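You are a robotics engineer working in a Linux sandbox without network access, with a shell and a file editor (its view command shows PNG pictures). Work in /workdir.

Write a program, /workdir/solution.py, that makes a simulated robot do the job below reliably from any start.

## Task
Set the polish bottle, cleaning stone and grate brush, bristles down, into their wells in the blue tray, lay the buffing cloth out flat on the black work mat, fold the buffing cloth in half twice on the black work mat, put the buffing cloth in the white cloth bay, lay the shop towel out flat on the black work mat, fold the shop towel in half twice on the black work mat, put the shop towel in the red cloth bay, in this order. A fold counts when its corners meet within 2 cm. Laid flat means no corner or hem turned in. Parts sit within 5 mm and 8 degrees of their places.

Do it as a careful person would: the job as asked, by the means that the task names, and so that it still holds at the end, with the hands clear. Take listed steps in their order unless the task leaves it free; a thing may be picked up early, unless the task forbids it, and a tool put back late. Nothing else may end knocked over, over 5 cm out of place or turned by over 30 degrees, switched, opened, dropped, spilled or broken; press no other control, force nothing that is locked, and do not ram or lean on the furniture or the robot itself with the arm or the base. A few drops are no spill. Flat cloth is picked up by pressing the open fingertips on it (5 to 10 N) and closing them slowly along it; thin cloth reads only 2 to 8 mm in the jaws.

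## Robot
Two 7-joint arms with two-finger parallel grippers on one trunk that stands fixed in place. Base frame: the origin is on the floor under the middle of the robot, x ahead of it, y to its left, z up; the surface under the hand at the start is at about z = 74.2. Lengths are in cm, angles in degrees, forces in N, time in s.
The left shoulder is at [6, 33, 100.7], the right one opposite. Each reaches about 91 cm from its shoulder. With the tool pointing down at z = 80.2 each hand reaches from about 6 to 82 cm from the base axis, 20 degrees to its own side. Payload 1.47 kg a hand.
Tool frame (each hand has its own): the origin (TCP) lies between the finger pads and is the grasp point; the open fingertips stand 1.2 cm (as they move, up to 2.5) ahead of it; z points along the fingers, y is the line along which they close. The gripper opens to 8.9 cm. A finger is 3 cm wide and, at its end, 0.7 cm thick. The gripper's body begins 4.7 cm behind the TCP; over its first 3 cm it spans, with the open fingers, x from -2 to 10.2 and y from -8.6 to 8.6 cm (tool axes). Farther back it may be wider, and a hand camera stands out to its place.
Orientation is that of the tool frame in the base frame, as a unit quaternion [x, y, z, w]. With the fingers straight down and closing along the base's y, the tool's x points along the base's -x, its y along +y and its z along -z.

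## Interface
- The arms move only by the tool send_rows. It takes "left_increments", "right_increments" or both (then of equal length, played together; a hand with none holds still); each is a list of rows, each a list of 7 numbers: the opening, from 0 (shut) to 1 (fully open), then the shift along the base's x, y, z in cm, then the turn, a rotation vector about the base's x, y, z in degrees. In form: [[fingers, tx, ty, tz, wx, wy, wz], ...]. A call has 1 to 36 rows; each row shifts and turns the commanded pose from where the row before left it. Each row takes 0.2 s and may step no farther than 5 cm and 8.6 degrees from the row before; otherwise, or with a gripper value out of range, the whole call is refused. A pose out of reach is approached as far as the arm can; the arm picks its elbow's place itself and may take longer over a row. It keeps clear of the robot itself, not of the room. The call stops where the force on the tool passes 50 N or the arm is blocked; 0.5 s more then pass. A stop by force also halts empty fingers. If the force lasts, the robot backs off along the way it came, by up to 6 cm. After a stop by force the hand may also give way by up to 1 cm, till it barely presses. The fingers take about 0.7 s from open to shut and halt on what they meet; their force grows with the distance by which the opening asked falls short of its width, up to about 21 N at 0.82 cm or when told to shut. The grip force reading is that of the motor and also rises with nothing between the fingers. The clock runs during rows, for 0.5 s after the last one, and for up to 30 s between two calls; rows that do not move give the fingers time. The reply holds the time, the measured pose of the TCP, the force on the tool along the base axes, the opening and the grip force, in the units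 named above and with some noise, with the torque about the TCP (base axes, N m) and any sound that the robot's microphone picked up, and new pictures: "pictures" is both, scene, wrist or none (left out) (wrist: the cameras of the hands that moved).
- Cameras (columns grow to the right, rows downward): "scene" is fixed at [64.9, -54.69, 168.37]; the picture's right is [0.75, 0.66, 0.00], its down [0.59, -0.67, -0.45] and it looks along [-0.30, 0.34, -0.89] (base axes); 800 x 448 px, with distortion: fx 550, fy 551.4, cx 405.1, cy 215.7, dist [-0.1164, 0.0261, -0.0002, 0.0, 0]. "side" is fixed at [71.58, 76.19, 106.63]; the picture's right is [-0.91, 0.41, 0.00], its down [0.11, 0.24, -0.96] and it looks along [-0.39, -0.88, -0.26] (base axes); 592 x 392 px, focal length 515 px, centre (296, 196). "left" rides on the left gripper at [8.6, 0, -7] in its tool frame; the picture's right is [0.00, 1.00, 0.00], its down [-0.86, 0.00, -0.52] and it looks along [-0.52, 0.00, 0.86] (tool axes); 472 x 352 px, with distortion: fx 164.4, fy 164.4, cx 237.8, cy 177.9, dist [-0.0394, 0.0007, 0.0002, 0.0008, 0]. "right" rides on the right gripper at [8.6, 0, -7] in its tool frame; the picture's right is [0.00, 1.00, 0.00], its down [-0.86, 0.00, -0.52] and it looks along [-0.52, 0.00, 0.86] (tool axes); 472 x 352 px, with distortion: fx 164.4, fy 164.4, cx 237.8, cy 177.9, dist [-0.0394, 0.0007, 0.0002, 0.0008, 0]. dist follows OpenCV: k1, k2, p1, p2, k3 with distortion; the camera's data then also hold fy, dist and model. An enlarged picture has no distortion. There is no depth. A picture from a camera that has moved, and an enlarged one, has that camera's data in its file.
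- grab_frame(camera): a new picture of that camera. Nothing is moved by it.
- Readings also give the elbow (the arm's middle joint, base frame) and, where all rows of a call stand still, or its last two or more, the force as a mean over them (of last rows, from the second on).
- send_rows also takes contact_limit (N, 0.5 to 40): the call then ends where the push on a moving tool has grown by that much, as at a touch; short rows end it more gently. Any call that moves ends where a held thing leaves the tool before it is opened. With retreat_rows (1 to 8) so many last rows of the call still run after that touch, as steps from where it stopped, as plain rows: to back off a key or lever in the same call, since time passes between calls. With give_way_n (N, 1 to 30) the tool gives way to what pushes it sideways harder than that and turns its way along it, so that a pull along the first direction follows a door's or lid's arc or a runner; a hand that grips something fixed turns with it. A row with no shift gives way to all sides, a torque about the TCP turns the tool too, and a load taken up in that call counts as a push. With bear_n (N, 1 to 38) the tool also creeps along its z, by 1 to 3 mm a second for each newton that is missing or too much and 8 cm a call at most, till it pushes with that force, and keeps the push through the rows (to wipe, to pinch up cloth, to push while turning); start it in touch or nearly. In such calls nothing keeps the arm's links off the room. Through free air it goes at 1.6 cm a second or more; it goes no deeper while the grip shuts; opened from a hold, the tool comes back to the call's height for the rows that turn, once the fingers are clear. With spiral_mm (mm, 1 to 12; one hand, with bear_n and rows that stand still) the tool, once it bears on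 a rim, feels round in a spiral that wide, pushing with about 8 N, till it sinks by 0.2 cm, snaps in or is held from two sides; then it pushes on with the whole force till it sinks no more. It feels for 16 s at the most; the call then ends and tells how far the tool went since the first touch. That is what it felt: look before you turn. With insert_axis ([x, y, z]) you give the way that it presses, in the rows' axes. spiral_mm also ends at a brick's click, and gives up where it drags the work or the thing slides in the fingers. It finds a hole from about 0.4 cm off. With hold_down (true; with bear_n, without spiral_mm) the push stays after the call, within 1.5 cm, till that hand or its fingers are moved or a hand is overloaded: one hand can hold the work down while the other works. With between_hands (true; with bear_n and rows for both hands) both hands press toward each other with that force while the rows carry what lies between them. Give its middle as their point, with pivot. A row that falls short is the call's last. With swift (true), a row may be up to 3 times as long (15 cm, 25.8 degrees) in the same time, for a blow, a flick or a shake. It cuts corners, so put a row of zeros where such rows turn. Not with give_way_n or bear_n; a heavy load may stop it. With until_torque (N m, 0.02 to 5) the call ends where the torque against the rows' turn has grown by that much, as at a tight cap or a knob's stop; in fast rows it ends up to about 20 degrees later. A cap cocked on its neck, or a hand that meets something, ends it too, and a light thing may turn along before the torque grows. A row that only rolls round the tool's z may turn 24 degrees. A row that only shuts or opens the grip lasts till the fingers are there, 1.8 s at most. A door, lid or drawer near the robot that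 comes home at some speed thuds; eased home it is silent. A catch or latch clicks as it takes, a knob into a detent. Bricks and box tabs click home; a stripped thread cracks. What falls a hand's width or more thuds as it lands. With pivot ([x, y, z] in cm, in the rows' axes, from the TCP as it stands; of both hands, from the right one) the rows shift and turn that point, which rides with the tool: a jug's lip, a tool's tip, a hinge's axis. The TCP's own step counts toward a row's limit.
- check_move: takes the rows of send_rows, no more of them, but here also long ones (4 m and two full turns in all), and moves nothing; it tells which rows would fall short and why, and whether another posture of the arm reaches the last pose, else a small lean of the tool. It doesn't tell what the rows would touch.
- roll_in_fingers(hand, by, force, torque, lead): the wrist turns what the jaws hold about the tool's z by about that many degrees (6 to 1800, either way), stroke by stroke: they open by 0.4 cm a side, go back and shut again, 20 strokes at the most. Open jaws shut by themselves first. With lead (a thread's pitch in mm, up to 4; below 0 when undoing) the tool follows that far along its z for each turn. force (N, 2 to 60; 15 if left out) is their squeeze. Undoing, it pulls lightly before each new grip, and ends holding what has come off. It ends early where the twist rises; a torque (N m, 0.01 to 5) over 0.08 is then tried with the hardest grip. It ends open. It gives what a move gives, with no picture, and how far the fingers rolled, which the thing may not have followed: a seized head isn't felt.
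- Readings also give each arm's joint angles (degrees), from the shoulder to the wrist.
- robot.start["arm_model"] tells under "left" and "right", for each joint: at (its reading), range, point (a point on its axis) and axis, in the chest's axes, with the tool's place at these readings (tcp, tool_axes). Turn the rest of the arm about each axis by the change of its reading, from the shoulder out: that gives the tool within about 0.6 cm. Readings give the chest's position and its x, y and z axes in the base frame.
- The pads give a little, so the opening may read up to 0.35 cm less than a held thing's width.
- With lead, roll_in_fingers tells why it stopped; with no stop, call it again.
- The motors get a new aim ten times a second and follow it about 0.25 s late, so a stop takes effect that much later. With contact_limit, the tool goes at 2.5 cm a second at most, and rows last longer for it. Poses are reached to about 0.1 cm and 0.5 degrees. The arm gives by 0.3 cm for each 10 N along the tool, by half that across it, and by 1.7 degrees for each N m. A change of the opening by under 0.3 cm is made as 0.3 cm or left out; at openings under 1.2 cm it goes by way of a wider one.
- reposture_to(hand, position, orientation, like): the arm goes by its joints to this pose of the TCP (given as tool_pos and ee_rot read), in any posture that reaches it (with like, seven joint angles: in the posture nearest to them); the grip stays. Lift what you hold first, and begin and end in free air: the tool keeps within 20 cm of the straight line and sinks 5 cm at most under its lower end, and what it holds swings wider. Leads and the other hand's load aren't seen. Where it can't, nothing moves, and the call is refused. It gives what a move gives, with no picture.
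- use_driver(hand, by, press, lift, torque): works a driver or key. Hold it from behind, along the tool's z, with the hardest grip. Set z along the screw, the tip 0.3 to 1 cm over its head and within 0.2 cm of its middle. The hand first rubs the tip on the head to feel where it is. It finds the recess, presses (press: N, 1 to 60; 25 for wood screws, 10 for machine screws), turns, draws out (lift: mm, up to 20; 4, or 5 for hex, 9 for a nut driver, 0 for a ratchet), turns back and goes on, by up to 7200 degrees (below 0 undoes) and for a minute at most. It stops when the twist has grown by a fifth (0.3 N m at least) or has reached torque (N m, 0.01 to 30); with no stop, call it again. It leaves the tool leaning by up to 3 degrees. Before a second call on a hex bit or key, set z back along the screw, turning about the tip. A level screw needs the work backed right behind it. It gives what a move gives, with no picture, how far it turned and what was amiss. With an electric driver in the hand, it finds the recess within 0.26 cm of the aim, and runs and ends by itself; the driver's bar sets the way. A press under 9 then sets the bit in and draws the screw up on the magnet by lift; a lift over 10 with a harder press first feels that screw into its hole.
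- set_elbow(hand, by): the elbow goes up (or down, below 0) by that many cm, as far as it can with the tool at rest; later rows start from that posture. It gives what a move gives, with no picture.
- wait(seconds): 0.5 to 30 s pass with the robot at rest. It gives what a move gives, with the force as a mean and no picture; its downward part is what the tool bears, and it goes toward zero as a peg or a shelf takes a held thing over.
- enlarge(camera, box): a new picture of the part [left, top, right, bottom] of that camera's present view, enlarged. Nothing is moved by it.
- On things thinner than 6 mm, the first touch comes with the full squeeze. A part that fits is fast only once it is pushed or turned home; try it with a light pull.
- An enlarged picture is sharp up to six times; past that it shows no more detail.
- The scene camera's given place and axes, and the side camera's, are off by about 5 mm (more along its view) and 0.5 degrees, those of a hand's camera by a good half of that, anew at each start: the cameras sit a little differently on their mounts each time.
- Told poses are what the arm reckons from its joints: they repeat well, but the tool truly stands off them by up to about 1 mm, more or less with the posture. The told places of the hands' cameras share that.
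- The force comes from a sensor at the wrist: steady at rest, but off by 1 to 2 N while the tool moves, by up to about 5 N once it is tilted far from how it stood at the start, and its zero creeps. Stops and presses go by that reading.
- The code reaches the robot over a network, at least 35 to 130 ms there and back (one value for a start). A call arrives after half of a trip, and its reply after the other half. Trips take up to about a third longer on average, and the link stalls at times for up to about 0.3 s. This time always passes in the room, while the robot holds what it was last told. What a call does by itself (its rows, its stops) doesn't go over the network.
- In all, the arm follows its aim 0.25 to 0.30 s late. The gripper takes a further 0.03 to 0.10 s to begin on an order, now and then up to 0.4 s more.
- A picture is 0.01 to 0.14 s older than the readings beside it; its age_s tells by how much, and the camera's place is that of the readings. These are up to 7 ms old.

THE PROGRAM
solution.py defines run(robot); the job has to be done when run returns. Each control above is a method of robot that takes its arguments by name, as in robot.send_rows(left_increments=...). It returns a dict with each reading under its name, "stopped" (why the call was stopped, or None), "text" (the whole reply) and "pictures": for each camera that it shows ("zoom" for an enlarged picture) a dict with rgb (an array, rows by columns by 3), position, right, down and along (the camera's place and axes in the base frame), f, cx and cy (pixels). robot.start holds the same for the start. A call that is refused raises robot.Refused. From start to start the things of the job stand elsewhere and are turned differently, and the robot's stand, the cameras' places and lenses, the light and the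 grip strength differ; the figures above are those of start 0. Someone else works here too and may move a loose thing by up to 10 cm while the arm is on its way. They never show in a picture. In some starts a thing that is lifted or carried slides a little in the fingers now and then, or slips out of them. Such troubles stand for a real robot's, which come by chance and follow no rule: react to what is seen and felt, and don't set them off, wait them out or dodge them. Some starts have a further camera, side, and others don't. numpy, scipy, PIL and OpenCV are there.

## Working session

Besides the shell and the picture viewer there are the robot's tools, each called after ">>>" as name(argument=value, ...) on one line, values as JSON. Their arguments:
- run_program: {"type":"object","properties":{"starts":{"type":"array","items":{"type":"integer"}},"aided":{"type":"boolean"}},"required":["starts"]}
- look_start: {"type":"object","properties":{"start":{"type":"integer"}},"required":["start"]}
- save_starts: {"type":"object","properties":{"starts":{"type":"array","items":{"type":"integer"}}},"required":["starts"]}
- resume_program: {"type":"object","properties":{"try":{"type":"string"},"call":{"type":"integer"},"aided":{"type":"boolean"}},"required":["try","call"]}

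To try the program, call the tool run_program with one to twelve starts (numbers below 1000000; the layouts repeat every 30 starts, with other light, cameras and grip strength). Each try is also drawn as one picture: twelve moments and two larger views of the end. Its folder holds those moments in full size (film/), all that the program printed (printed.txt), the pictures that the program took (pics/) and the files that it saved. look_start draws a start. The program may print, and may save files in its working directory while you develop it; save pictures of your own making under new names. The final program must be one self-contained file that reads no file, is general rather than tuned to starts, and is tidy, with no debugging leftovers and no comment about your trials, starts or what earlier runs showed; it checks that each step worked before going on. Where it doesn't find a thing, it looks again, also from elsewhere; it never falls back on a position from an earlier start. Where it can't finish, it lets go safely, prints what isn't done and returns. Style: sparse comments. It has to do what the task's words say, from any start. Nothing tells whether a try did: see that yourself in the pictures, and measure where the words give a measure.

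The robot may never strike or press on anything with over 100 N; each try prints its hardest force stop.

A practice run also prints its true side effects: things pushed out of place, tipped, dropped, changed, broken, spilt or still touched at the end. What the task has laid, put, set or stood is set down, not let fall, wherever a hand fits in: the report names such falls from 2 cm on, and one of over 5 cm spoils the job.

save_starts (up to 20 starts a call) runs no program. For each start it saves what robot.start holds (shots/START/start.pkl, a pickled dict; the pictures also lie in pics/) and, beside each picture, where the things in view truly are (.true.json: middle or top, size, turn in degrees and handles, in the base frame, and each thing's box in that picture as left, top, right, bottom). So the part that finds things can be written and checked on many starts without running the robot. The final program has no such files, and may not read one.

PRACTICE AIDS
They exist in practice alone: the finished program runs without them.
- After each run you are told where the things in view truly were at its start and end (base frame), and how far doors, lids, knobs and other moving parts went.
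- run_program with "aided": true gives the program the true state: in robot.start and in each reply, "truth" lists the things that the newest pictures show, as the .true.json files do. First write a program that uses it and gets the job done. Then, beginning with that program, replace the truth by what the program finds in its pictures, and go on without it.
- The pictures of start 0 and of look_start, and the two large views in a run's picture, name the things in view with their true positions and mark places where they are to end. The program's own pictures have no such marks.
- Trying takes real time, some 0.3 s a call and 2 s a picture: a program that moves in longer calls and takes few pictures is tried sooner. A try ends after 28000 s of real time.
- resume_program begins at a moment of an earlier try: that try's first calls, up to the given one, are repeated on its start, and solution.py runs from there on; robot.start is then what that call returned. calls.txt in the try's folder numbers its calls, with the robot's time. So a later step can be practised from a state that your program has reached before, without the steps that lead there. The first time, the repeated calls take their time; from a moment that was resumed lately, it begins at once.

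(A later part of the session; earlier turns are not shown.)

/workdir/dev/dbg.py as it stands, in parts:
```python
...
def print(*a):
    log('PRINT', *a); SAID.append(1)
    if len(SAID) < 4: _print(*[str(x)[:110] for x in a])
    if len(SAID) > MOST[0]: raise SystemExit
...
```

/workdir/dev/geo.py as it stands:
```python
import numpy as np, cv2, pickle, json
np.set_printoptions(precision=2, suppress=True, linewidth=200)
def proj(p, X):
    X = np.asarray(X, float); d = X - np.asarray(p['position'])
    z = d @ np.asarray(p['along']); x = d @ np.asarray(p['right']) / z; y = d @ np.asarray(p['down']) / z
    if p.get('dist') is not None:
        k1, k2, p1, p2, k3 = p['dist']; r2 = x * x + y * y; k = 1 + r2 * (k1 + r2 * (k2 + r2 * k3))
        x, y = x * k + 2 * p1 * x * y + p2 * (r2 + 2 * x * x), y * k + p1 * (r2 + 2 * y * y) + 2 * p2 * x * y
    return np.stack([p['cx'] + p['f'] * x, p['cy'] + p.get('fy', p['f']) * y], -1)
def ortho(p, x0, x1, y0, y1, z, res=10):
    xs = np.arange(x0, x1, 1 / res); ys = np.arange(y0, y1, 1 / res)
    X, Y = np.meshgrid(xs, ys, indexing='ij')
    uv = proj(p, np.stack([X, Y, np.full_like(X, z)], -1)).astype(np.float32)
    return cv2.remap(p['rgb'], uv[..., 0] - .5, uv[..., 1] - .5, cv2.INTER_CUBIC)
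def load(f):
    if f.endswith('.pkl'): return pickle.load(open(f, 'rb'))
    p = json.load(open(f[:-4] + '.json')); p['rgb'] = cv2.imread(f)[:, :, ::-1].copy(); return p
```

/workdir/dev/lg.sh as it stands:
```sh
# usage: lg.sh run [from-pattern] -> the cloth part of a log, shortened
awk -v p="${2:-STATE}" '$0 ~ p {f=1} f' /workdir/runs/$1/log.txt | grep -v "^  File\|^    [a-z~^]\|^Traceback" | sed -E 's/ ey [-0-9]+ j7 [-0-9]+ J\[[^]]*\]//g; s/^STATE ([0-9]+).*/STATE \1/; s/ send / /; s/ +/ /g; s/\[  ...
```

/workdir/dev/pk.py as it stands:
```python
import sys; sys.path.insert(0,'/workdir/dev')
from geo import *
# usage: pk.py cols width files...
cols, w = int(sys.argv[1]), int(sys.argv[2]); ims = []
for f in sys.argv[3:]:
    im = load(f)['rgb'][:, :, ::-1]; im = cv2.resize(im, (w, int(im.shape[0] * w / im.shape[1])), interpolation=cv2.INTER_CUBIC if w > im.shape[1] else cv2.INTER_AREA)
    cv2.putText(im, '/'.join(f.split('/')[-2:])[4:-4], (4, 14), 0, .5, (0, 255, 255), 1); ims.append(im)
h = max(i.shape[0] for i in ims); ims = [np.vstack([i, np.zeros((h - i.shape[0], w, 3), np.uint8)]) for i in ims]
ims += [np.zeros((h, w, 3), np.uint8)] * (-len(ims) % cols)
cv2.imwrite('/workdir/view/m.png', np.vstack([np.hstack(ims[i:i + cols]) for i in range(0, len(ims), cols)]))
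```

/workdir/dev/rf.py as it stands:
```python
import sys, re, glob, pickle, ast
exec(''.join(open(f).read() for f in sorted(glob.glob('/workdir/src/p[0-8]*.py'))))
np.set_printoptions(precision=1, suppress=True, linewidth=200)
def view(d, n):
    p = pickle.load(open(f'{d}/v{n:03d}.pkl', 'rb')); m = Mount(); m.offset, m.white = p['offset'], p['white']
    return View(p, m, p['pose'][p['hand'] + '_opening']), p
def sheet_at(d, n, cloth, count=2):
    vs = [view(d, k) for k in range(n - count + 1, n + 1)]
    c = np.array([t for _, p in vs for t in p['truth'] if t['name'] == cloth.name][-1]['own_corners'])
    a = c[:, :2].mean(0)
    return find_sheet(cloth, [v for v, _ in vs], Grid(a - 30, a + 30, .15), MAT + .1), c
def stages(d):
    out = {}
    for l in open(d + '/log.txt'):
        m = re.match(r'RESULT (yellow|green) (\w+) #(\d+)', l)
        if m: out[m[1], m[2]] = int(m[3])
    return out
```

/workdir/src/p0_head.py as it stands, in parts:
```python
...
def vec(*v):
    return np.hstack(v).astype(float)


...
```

```bash
cd /workdir; for s in 2 5 7 11 12 15 20 25; do echo "== $s"; sh dev/lg.sh 096_start$s "green fold1" 150 | sed -n '1p;/^pinch/,+6p' | head -8 | grep -v "^pinch\|zoom" | cut -c1-120; done
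```

```text
== 2
RESULT green fold1 #244 [-0.6,0.4,1.2] [0.2,0.2,1.2] max 1.4
 #247 t453.0 r [34.68 -8.44 77.57] F[-0.3,-0.6,0.3] op 2.96 gf 0.0 
 #248 t454.2 r [34.65 -8.45 76.93] F[0.3,-0.6,0.6] op 2.96 gf 0.0 
 #249 t457.1 {'bear_n': 6} r [34.92 -7.62 76.92] F[0.0,-5.2,7.2] op 0.83 gf 6.3 
 #250 t458.1 r [34.88 -7.49 76.97] F[1.5,-2.2,3.1] op 0.68 gf 1.3 
 #251 t459.1 r [34.84 -7.47 76.99] F[1.6,0.2,2.5] op 0.24 gf 25.7 
== 5
RESULT green fold1 #236 [-0.5,0.4,1.3] [0.2,0.2,1.1] max 1.4
 #239 t429.0 r [29.07 -19.48 77.54] F[-0.3,0.5,0.1] op 3.0 gf 0.0 
 #240 t430.2 r [29.02 -19.39 76.95] F[-0.3,0.6,0.4] op 3.0 gf 0.2 
 #241 t433.2 {'bear_n': 6} r [29.22 -18.51 76.91] F[-0.7,-5.0,8.8] op 0.8 gf 9.2 
 #242 t434.1 r [29.23 -18.42 77.05] F[0.9,-2.3,4.0] op 0.65 gf 5.7 
 #243 t439.7 r [29.23 -18.42 77.05] F[0.7,-2.4,4.2] op 0.65 gf 5.1 
 #244 t441.5 r [29.23 -18.46 77.14] F[0.3,0.4,-0.4] op 1.03 gf 0.0 
== 7
RESULT green fold1 #231 [-0.5,0.2,1.2] [-0.2,0.1,1.1] max 1.3
 #234 t421.6 r [37.11 -24.13 77.5 ] F[0.3,0.3,0.1] op 3.0 gf 0.0 
 #235 t422.8 r [37.02 -24.22 76.99] F[0.2,0.3,0.3] op 3.0 gf 0.1 
 #236 t425.8 {'bear_n': 6} r [37.26 -23.36 76.97] F[0.5,-4.7,7.5] op 0.7 gf 7.7 
 #237 t426.7 r [37.25 -23.3 77.04] F[1.7,-1.6,4.3] op 0.55 gf 3.0 
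 #238 t432.3 r [37.25 -23.3 77.04] F[1.8,-1.8,4.2] op 0.55 gf 2.8 
 #239 t433.7 r [37.25 -23.29 77.08] F[0.2,-0.3,-0.4] op 0.85 gf 0.1 
== 11
RESULT green fold1 #275 [1.4,-0.4,0.9] [-1.5,-0.8,0.6] max 1.8
 #278 t493.8 r [42.91 -14.65 77.53] F[-0.3,-0.1,0.0] op 3.0 gf 0.1 
 #279 t495.0 r [42.9 -14.63 76.95] F[-0.5,0.0,0.5] op 3.0 gf 0.1 
 #280 t498.0 {'bear_n': 6} r [43.03 -13.69 76.88] F[-1.4,-2.9,5.9] op 0.44 gf 0.8 
 #281 t499.0 r [43.01 -13.68 76.91] F[0.6,-0.6,2.2] op 0.41 gf 0.3 
 #282 t500.0 r [42.95 -13.67 76.9 ] F[0.5,-0.2,2.5] op 0.15 gf 27.9 
== 12
RESULT green fold1 #275 [-0.9,0.6,1.3] [0.3,0.6,1.2] max 1.7
 #278 t504.1 r [37.76 -13.54 77.42] F[0.6,0.4,-0.1] op 2.96 gf 0.0 
 #279 t505.4 r [37.76 -13.56 77. ] F[0.4,0.3,0.5] op 2.96 gf 0.1 
 #280 t508.9 {'bear_n': 6} r [38.03 -12.42 76.94] F[0.3,-1.0,8.6] op 0.75 gf 0.1 
 #281 t510.7 r [37.9 -12.51 76.92] F[0.4,0.8,1.6] op 0.03 gf 0.6 
 #282 t516.3 r [37.9 -12.5 76.92] F[0.0,0.0,1.9] op 0.0 gf 8.5 
 #283 t517.3 r [37.9 -12.51 76.93] F[-0.2,0.3,2.2] op 0.35 gf 0.0 
== 15
RESULT green fold1 #225 [-0.6,0.3,1.4] [-0.7,0.2,1.5] max 1.7
 #228 t432.7 r [36.24 -13.89 77.51] F[0.2,0.7,-0.4] op 2.96 gf 0.1 
 #229 t433.9 r [36.32 -13.75 76.98] F[0.1,0.3,0.0] op 2.96 gf 0.0 
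 #230 t437.0 {'bear_n': 6} r [36.48 -12.88 76.92] F[0.1,-4.1,7.1] op 0.8 gf 10.7 
 #231 t438.0 r [36.5 -12.87 77.02] F[1.2,-2.9,4.8] op 0.67 gf 5.8 
 #232 t443.6 r [36.5 -12.87 77.02] F[1.2,-2.5,4.7] op 0.67 gf 6.5 
 #233 t445.4 r [36.54 -12.88 77.06] F[0.0,0.3,0.1] op 1.04 gf 0.1 
== 20
RESULT green fold1 #231 [-0.3,0.3,1.3] [0.2,0.5,1.2] max 1.4
 #234 t418.1 r [29.69 -24.14 77.49] F[-0.3,-0.3,-0.6] op 2.96 gf 0.0 
 #235 t419.2 r [29.71 -24.01 76.92] F[-0.8,-0.3,-0.1] op 2.96 gf 0.1 
 #236 t422.2 {'bear_n': 6} r [29.89 -23.03 76.86] F[0.4,-2.2,3.7] op 0.42 gf 2.1 
 #237 t423.7 r [29.73 -23.03 76.92] F[-0.5,-0.6,0.2] op 0.76 gf 0.1 
 #238 t429.3 r [29.74 -23.02 76.91] F[-0.3,0.5,-0.1] op 0.27 gf 10.3 
 #239 t430.6 r [29.74 -23.03 76.92] F[-0.6,-0.3,0.1] op 0.76 gf 0.1 
== 25
RESULT green fold1 #235 [-0.3,0.3,1.3] [0.1,0.7,1.1] max 1.4
 #238 t447.4 r [43.5 -14.01 77.42] F[0.4,0.5,0.8] op 2.96 gf 0.2 
 #239 t448.6 r [43.58 -14.11 76.97] F[0.1,0.3,0.1] op 2.96 gf 0.0 
 #240 t451.6 {'bear_n': 6} r [43.77 -13.3 76.83] F[-0.8,-3.9,7.0] op 0.89 gf 4.1 
 #241 t452.8 r [43.69 -13.24 76.92] F[1.1,-1.6,3.0] op 0.85 gf 3.3 
 #242 t458.4 r [43.69 -13.22 76.92] F[1.1,-1.8,2.8] op 0.81 gf 3.2 
 #243 t459.8 r [43.62 -13.15 76.87] F[0.3,-0.8,1.7] op 1.18 gf 0.0 
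```

```bash
cd /workdir; sh dev/lg.sh 096_start11 "yellow fold1" 170 | sed -n '1,45p' | grep -v "^ ->\|^aim\|^pinch\|STATE\|seen"; python3 dev/pk.py 3 472 runs/096_start11/v159.pkl runs/096_start11/v178.pkl runs/096_start11/v196.pkl; ls runs/096_start11/*.pkl | tr '\n' ' ' | sed 's/runs.096_start11.//g' | cut -c150-420
```

```text
RESULT yellow fold1 #150 [-0.4,0.3,1.2] [0.0,-0.2,1.1] max 1.3
second_fold (buffing cloth [area 380 corners [[40.3,-12.9],[54.4,-13.7],[54.3,14.1],[40.3,15.0]] sides [14.14 27.8 13.93 27.88] gaps [0.17 0.47 0.53 0.5 ]] [area 743 corn
 #151 t261.9 r [42.08 -11.5 86.04] F[0.0,0.1,0.0] op 2.37 gf 0.0 
 #152 look right
 #153 t263.2 r [42.29 -12.1 77.28] F[-0.4,0.0,-0.4] op 4.66 gf 0.1 
 #154 t264.4 r [42.11 -12.01 76.79] F[-0.4,0.0,-0.1] op 4.66 gf 0.0 
 #155 t267.4 {'bear_n': 6} r [42.32 -10.33 76.83] F[-1.0,-3.1,6.1] op 0.59 gf 2.6 
 #156 t268.4 r [42.32 -10.25 76.84] F[0.3,-1.6,2.5] op 0.59 gf 3.2 
 #157 t274.0 r [42.32 -10.25 76.84] F[0.2,-1.5,2.5] op 0.59 gf 3.3 
 #158 t274.8 r [42.29 -10.26 76.84] F[0.7,-0.4,2.4] op 1.0 gf 0.1 
 #159 t276.4 r [42.22 -10.2 76.83] F[-0.2,-0.5,2.0] op 0.37 gf 28.8 
 #160 zoom right
 true [[40.7,15.0,74.3],[41.0,-10.0,74.2],[40.2,-10.1,74.7],[40.5,14.6,75.4]] d [25. 0.9 24.7 1.2 25.1 24.6] open 0.5 top 75.9
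RESULT hook right op 0.37 2.41 gf 28.8
 #161 t279.9 r [42.14 -10.25 77.07] F[-0.3,0.1,0.0] op 0.37 gf 27.6 
 #162 t281.1 r [41.51 -10.24 77.37] F[0.3,0.2,-0.1] op 0.37 gf 27.6 
 #163 t284.1 l [52.62 -12.31 86.07] F[0.0,0.1,0.1] op 2.41 gf 0.0 
 #164 look left
 true [[40.7,15.0,74.3],[41.0,-10.3,74.3],[40.2,-10.3,74.7],[40.5,14.6,75.4]] d [25.3 0.9 24.9 1.2 25.3 24.9] open 0.5 top 77.3
 #165 t285.6 l [52.53 -13.04 77.27] F[0.3,-0.2,0.0] op 4.62 gf 0.1 
 #166 t286.8 l [52.71 -13.13 76.87] F[-0.3,0.0,0.0] op 4.62 gf 0.1 
 #167 t289.8 {'bear_n': 6} l [52.73 -11.73 76.79] F[-1.0,-3.1,5.8] op 0.89 gf 12.1 
 #168 t290.8 l [52.69 -11.62 76.82] F[-0.4,-2.6,3.9] op 0.89 gf 12.0 
 #169 t296.4 l [52.69 -11.61 76.82] F[-0.6,-2.7,3.6] op 0.89 gf 11.8 
RESULT hook left op 0.37 0.89 gf 27.6
 #170 t297.9 l [53.43 -10.31 79.45] F[-0.5,0.1,0.0] op 0.18 gf 28.2 r [41.63 -9.29 80.34] F[0.0,0.3,-0.2] op 0.37 gf 27.1 
 #171 t299.1 l [52.21 -6.98 83.55] F[0.0,-0.4,0.2] op 0.18 gf 28.3 r [40.46 -5.99 83.49] F[0.0,0.2,-0.2] op 0.37 gf 28.0 
 #172 look right
 true [[40.8,14.9,74.3],[39.8,-6.0,80.5],[38.9,-6.0,80.9],[41.1,14.3,75.4]] d [21.8 1. 21.1 1.3 22. 21. ] open 0.41 top 83.8
RESULT behind 0.0 20
 #173 t302.4 l [53.82 11.36 78.28] F[0.1,-0.3,-0.3] op 0.18 gf 28.3 r [42.05 12.54 78.32] F[0.3,0.4,0.3] op 0.37 gf 28.8 
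RESULT hook land op 0.37 0.18 gf 28.8
 #174 t306.2 l [54.25 15.59 81.91] F[0.3,-0.2,0.0] op 2.41 gf 0.0 r [42.39 16.68 81.94] F[-0.1,-0.1,-0.8] op 2.37 gf 0.1 
 #175 t307.3 l [58.96 15.37 86.04] F[0.0,-0.2,0.1] op 2.41 gf 0.1 r [38.46 16.87 86.03] F[-0.3,-0.2,-0.1] op 2.37 gf 0.0 
inspect (buffing cloth)
 #176 t310.6 l [47.37 19.45 93.88] F[-0.4,-0.5,-0.2] op 2.41 gf 0.1 r [47.42 -4.42 93.98] F[-0.3,0.0,0.2] op 2.37 gf 0.1 
 #177 look left
pkl v062.pkl v064.pkl v076.pkl v078.pkl v081.pkl v083.pkl v085.pkl v091.pkl v097.pkl v099.pkl v100.pkl v113.pkl v114.pkl v125.pkl v126.pkl v130.pkl v131.pkl v133.pkl v134.pkl v136.pkl v137.pkl v149.pkl v150.pkl v152.pkl v160.pkl v164.pkl v172.pkl v177.pkl v178.pkl v181.pTraceback (most recent call last):
  File "/workdir/dev/pk.py", line 6, in <module>
    im = load(f)['rgb'][:, :, ::-1]; im = cv2.resize(im, (w, int(im.shape[0] * w / im.shape[1])), interpolation=cv2.INTER_CUBIC if w > im.shape[1] else cv2.INTER_AREA)
         ~~~~^^^
  File "/workdir/dev/geo.py", line 16, in load
    if f.endswith('.pkl'): return pickle.load(open(f, 'rb'))
                                              ~~~~^^^^^^^^^
FileNotFoundError: [Errno 2] No such file or directory: 'runs/096_start11/v159.pkl'
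```

```bash
cd /workdir; f=""; for s in 11 12 4 2; do for n in $(grep -B2 "hook right" runs/096_start$s/log.txt | grep -o "#[0-9]* zoom" | tr -dc '0-9\n'); do f="$f runs/096_start$s/v$n.pkl"; done; done; python3 dev/pk.py 4 380 $f runs/096_start11/v196.pkl; grep -A1 "zoom right" runs/096_start11/log.txt | tail -9 | cut -c1-150
```

```text
      true [[40.7,15.0,74.3],[41.0,-10.0,74.2],[40.2,-10.1,74.7],[40.5,14.6,75.4]] d [25.   0.9 24.7  1.2 25.1 24.6] open 0.5 top 75.9
--
   #196 zoom right
pack (shop towel)
--
   #283 zoom right
      true [[40.9,13.5,74.3],[41.6,-14.0,74.3],[42.7,-13.5,75.4],[39.3,12.5,74.9]] d [27.5  1.6 26.2  2.  27.1 26.6] open 0.53 top 75.7
--
   #319 zoom right
```

View /workdir/view/m.png

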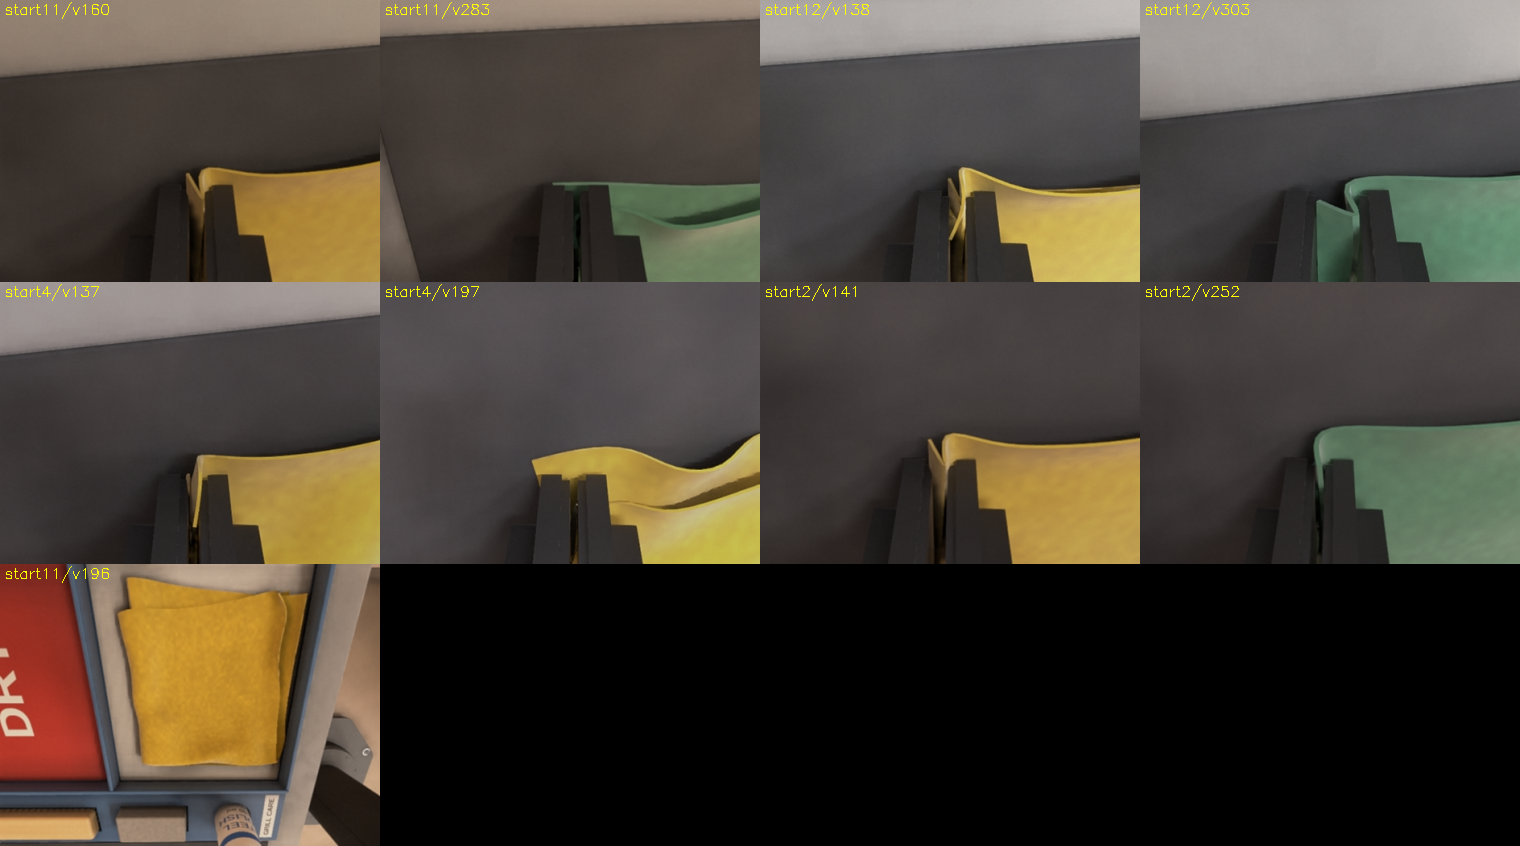

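```bash
cd /workdir; cat > /tmp/p.py <<'F'
exec(open('/workdir/dev/rf.py').read())
def ray(d, n, uv):
    v, p = view(d, n); x = (vec(uv) - v.centre) / v.focal; r2 = x @ x; x = x * (1 + .0394 * r2 * 1.1)
    r = vec(x, 1) @ v.axes; return v.place, r
for d, n, uv in (('runs/096_start2', 174, (420, 235)), ('runs/096_start20', 271, (461, 268)), ('runs/096_start2', 285, (465, 235))):
    o, r = ray(d, n, uv); print(o, [(o + r * (z - o[2]) / r[2]).round(1) for z in (74, 70, 66)])
F
python3 /tmp/p.py; python3 - <<'F'
import pickle, numpy as np
s = pickle.load(open('/workdir/shots/0/start.pkl','rb'))
for j in s['arm_model']['right']['joints'] if 'joints' in s['arm_model']['right'] else [s['arm_model']['right']]: print(j)
F
grep -h "leant" runs/*/log.txt | cut -c1-200 | head; python3 dev/pk.py 2 708 runs/096_start2/v174.pkl runs/096_start1/v052.pkl 2>/dev/null; ls runs/096_start1/*.pkl | head -5
```

```text
[ 36.2 -32.7 101.2] [array([-12. ,   1.5,  74. ]), array([-19.1,   6.6,  70. ]), array([-26.2,  11.6,  66. ])]
[ 49.8 -47.5 100.9] [array([-26. ,   4.3,  74. ]), array([-37.3,  12. ,  70. ]), array([-48.5,  19.7,  66. ])]
[ 54.4 -32.8 101.2] [array([-10.9,   3.4,  74. ]), array([-20.5,   8.7,  70. ]), array([-30.1,  14. ,  66. ])]
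{'at': [79.34, -33.1, -45.45, 119.71, -23.09, 85.34, -139.09], 'range': [[-175.0, 175.0], [-116.0, 118.0], [-175.0, 175.0], [-3.0, 181.0], [-175.0, 175.0], [-95.0, 178.0], [-175.0, 175.0]], 'point': [[6.0, -33.0, 0.0], [6.0, -33.0, 0.0], [3.04, -48.73, 24.54], [7.29, -46.38, 26.56], [35.5, -25.91, 30.85], [35.5, -25.91, 30.85], [41.24, -20.95, 21.14]], 'axis': [[0.0, 0.0, 1.0], [-0.9828, 0.1849, 0.0], [-0.101, -0.5367, 0.8377], [-0.5791, 0.7164, 0.3892], [0.7527, 0.6532, -0.0823], [-0.6555, 0.7552, -0.0018], [0.0003, -0.0021, -1.0]], 'slides': [False, False, False, False, False, False, False], 'tcp': [41.24, -20.98, 6.16], 'tool_axes': [[-1.0, -0.0008, -0.0003], [-0.0008, 1.0, -0.0021], [0.0003, -0.0021, -1.0]]}
   #72 t158.3 send  r [ 42.06 -17.56 104.02] F[0.0, -0.3, -0.1] op 8.87 gf 0.1 ey -44 j7 129 12 (right hand): the arm was blocked (forearm on something o the right forearm leant on something, up to 45
   #91 t198.4 send  r [ 43.79 -14.89 100.6 ] F[-0.1, 0.0, -0.1] op 8.87 gf 0.0 ey -45 j7 119 21 (right hand): the arm was blocked (forearm on something o the right forearm leant on something, up to 25
   #169 t322.8 send  r [ 41.4  -18.01 104.02] F[-0.3, -0.3, 0.6] op 8.89 gf 0.1 ey -44 j7 132  the right forearm leant on something, up to 26 N
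   #170 t324.0 set_ {'hand': 'right', 'by': 15} r [ 41.44 -18.11 104.02] F[-0.2, -0.1, -0.2] op 8.89 gf 0.1 ey -39 j7 122  right hand out of reach, approached as far as the arm can: row 1 the right fo
   #197 t369.9 send  r [ 41.75 -17.66 103.99] F[-0.3, -0.1, -0.3] op 8.89 gf 0.0 ey -44 j7 130 12 (right hand): the arm was blocked (forearm on something o the right forearm leant on something, up to 
   #254 t475.4 send  r [ 45.59 -11.81 100.97] F[-0.6, -0.3, -0.2] op 8.89 gf 0.0 ey -48 j7 150 6 (right hand): the arm was blocked (forearm on something ou the right forearm leant on something, up to 
   #159 t292.1 send  r [ 26.86 -34.47 100.73] F[-0.1, 0.4, -0.4] op 0.23 gf 24.9 ey -47 j7 111 J[37, -52, -27, 144, -18] 11 (right hand): the arm was blocked (forearm on something o the right forearm 
runs/096_start1/v004.pkl
runs/096_start1/v006.pkl
runs/096_start1/v008.pkl
runs/096_start1/v010.pkl
runs/096_start1/v012.pkl
```

View /workdir/start0/pics/000_side.png

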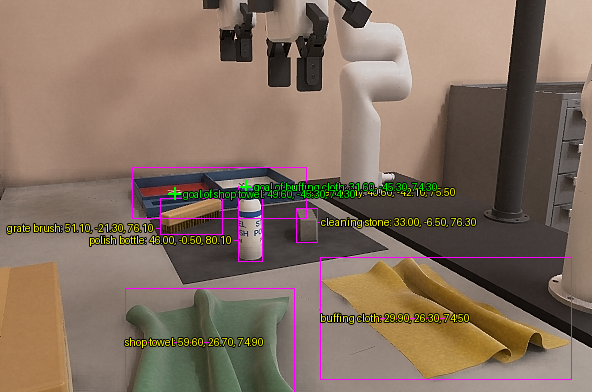

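```bash
cd /workdir; sh dev/lg.sh 096_start12 "green fold1 #295" 330 | grep -A12 "hook land" | cut -c1-330; grep -A6 "hook land" runs/096_start12/log.txt | tail -6 | cut -c1-260; sh dev/lg.sh 096_start4 "hook right op 0.21" 330 | head -8; sed -n '/^class Bench/,/def survey/p' src/p4_parts.py; grep -n "def back_off" -A22 src/p4_parts.py
```

```text
RESULT hook land op 0.29 0.29 gf 20.9
 #317 t569.1 l [49.87 16.33 82.05] F[-1.2,-0.3,0.0] op 2.35 gf 0.2 r [37.55 16.36 81.97] F[0.0,0.1,0.2] op 2.35 gf 0.0 
 #318 t570.1 l [54.54 16.01 86.06] F[0.1,-0.6,-0.3] op 2.35 gf 0.1 r [33.59 16.55 85.96] F[0.1,0.1,0.1] op 2.35 gf 0.0 
inspect (shop towel)
 #319 t573.2 l [41.87 18.99 94.02] F[-0.2,-0.4,-0.3] op 2.35 gf 0.0 r [41.84 -5.11 93.99] F[0.5,0.4,0.6] op 2.35 gf 0.0 
 #320 look left
 true [[36.2,14.3,74.3],[37.9,14.4,74.8],[36.0,15.8,75.2],[34.8,14.1,75.2]] d [1.8 2.4 2.1 1.7 1.8 3.1] open 0.3 top 77.1
 #321 look right
 -> inspect [area 222 corners [[33.3,2.3],[49.7,1.4],[51.3,16.7],[35.3,16.9]] sides [16.46 15.31 15.98 14.74] gaps [0.8 0.66 1.67 1.63]]
RESULT green tospread #321 open 0.3 top 77.1 [[36.2,14.3,74.3],[37.9,14.4,74.8],[36.0,15.8,75.2],[34.8,14.1,75.2]]
RESULT seen area 222 sides [16.5 15.3 16. 14.7] gaps [0.8 0.7 1.7 1.6]
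STATE 321
spread (shop towel [area 222 corners [[33.3,2.3],[49.7,1.4],[51.3,16.7],[35.3,16.9]] sides [16.46 15.31 15.98 14.74] gaps [0.8 0.66 1.67 1.63]])
   #317 t569.1 send  l [49.87 16.33 82.05] F[-1.2, -0.3, 0.0] op 2.35 gf 0.2 ey 31 j7 21 J[3, 22, 17, 114, -2] r [37.55 16.36 81.97] F[0.0, 0.1, 0.2] op 2.35 gf 0.0 ey -19 j7 -100 J[45, 30, 17, 105, -28] 
   #318 t570.1 send  l [54.54 16.01 86.06] F[0.1, -0.6, -0.3] op 2.35 gf 0.1 ey 31 j7 24 J[4, 16, 16, 115, -6] r [33.59 16.55 85.96] F[0.1, 0.1, 0.1] op 2.35 gf 0.0 ey -20 j7 -110 J[39, 27, 25, 102, -14] 
inspect (shop towel)
   #319 t573.2 send  l [41.87 18.99 94.02] F[-0.2, -0.4, -0.3] op 2.35 gf 0.0 ey 32 j7 107 J[4, -15, 17, 137, 5] r [41.84 -5.11 93.99] F[0.5, 0.4, 0.6] op 2.35 gf 0.0 ey -30 j7 -53 J[26, -1, 12, 123, 0] 
   #320 look left
      true [[36.2,14.3,74.3],[37.9,14.4,74.8],[36.0,15.8,75.2],[34.8,14.1,75.2]] d [1.8 2.4 2.1 1.7 1.8 3.1] open 0.3 top 77.1
RESULT hook right op 0.21 1.78 gf 28.1
 #198 t356.5 r [50.91 -20.85 77.16] F[-0.4,-0.4,0.5] op 0.21 gf 28.1 
aim (buffing cloth [area 367 corners [[49.5,-22.9],[62.9,-24.6],[64.6,3.9],[50.8,5.3]] sides [13.5 28.52 13.94 28.2 ] gaps [1.47 0.68 0.72 0.24]] )
 #199 t360.2 l [61.45 -22.47 86.01] F[-0.3,0.2,0.3] op 1.78 gf 0.0 
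 #200 t361.7 repo {'hand': 'left','position': [61.45,-22.47,86.01],'orientation': [0.979,-0.098,0.138,0.111],'like': [-45.01033100953699,np.float64(58.483282521670226),0,50.3,0,50.4,39.7]} l [61.45 -22.42 85.98] F[-0.3,0.2,0.1] op 1.78 gf 0.1 
 #201 look left
 true [[50.7,5.3,74.3],[49.8,-21.6,74.3],[51.5,-20.9,76.0],[51.5,3.3,75.5]] d [26.9 2.5 24.2 2.5 26.3 25. ] open 0.47 top 76.7
 -> aim {left:[[61.11 -24.22] yaw 169]}
class Bench(Body):
    def __init__(self, robot):
        super().__init__(robot)
        self.tray = self.mat = None
        self.seated, self.loose = [], {}

    def in_tray(self, xy, z=STRIP):
        return vec(self.tray.apply(vec(xy, 0))[:2], z)

    def park(self, hand):
        place = vec(42, 38, 98) if hand == 'left' else vec(58, self.tray.place[1] + 3, 94)
        self.fly({hand: (place, SIDE[hand] * 180)})

    def survey(self):
300:    def back_off(self):
301-        """Sets down whatever a hand still holds and lifts both hands clear."""
302-        for hand in HANDS * 2:
303-            try:
304-                if self.width[hand] < .1 and self.opening(hand) > 1.5:
305-                    self.set_down(hand, MAT + 3)
306-                here = vec(self.place(hand)[:2], max(self.place(hand)[2], 96))
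307-                if self.width[hand] < FULL_WIDTH or self.place(hand)[2] < 95:
308-                    self.go(hand, dict(z=max(self.place(hand)[2], 86), width=max(self.width[hand], 3)),
309-                            dict(to=here, lean=reaching_lean(hand, here)), dict(width=FULL_WIDTH))
310-            except Trouble as trouble:
311-                print(f'While backing off: {trouble}')
312-
313-    def stow(self, part, views):
314-        for attempt in range(12):
315-            try:
316-                hand, pose, lie = self.locate(part, views)
317-                self.loose[part] = pose
318-                if lie == 'upright' and norm((pose.place - self.in_tray(part.well))[:2]) < 1 and self.is_seated(part):
319-                    break
320-                if lie != 'upright' or hand != 'right' or spare_reach(hand, pose.place) < .5 or self.tray_gap(pose.place) < 1:
321-                    self.rearrange(hand, part, pose, lie)
322-                    self.back_off()
```

```bash
cd /workdir; python3 - <<'F'
import pickle
for n in (180, 181):
    p = pickle.load(open(f'runs/096_start2/v{n}.pkl', 'rb')); print({k: v for k, v in p.items() if k not in ('rgb', 'truth', 'pose', 'white', 'offset')}, p['rgb'].shape)
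F
grep -n "enlarge" src/*.py
```

```text
{'position': array([ 36.82, -31.94, 100.93]), 'right': array([-1.e+00,  3.e-04,  2.e-03]), 'down': array([0.0013, 0.8559, 0.517 ]), 'along': array([-0.0016,  0.517 , -0.8559]), 'f': 164.4, 'cx': 237.8, 'cy': 177.9, 'fy': 164.4, 'dist': array([-0.0394,  0.0007,  0.0002,  0.0008,  0.    ]), 'model': 'radial', 'age_s': 0.051, 'hand': 'right'} (352, 472, 3)
{'position': array([ 36.82, -31.94, 100.93]), 'right': array([-1.e+00,  3.e-04,  2.e-03]), 'down': array([0.0013, 0.8559, 0.517 ]), 'along': array([-0.0015,  0.517 , -0.8559]), 'f': 313.6, 'cx': 240.5, 'cy': 322.6, 'age_s': 0.044, 'hand': 'right'} (351, 472, 3)
```

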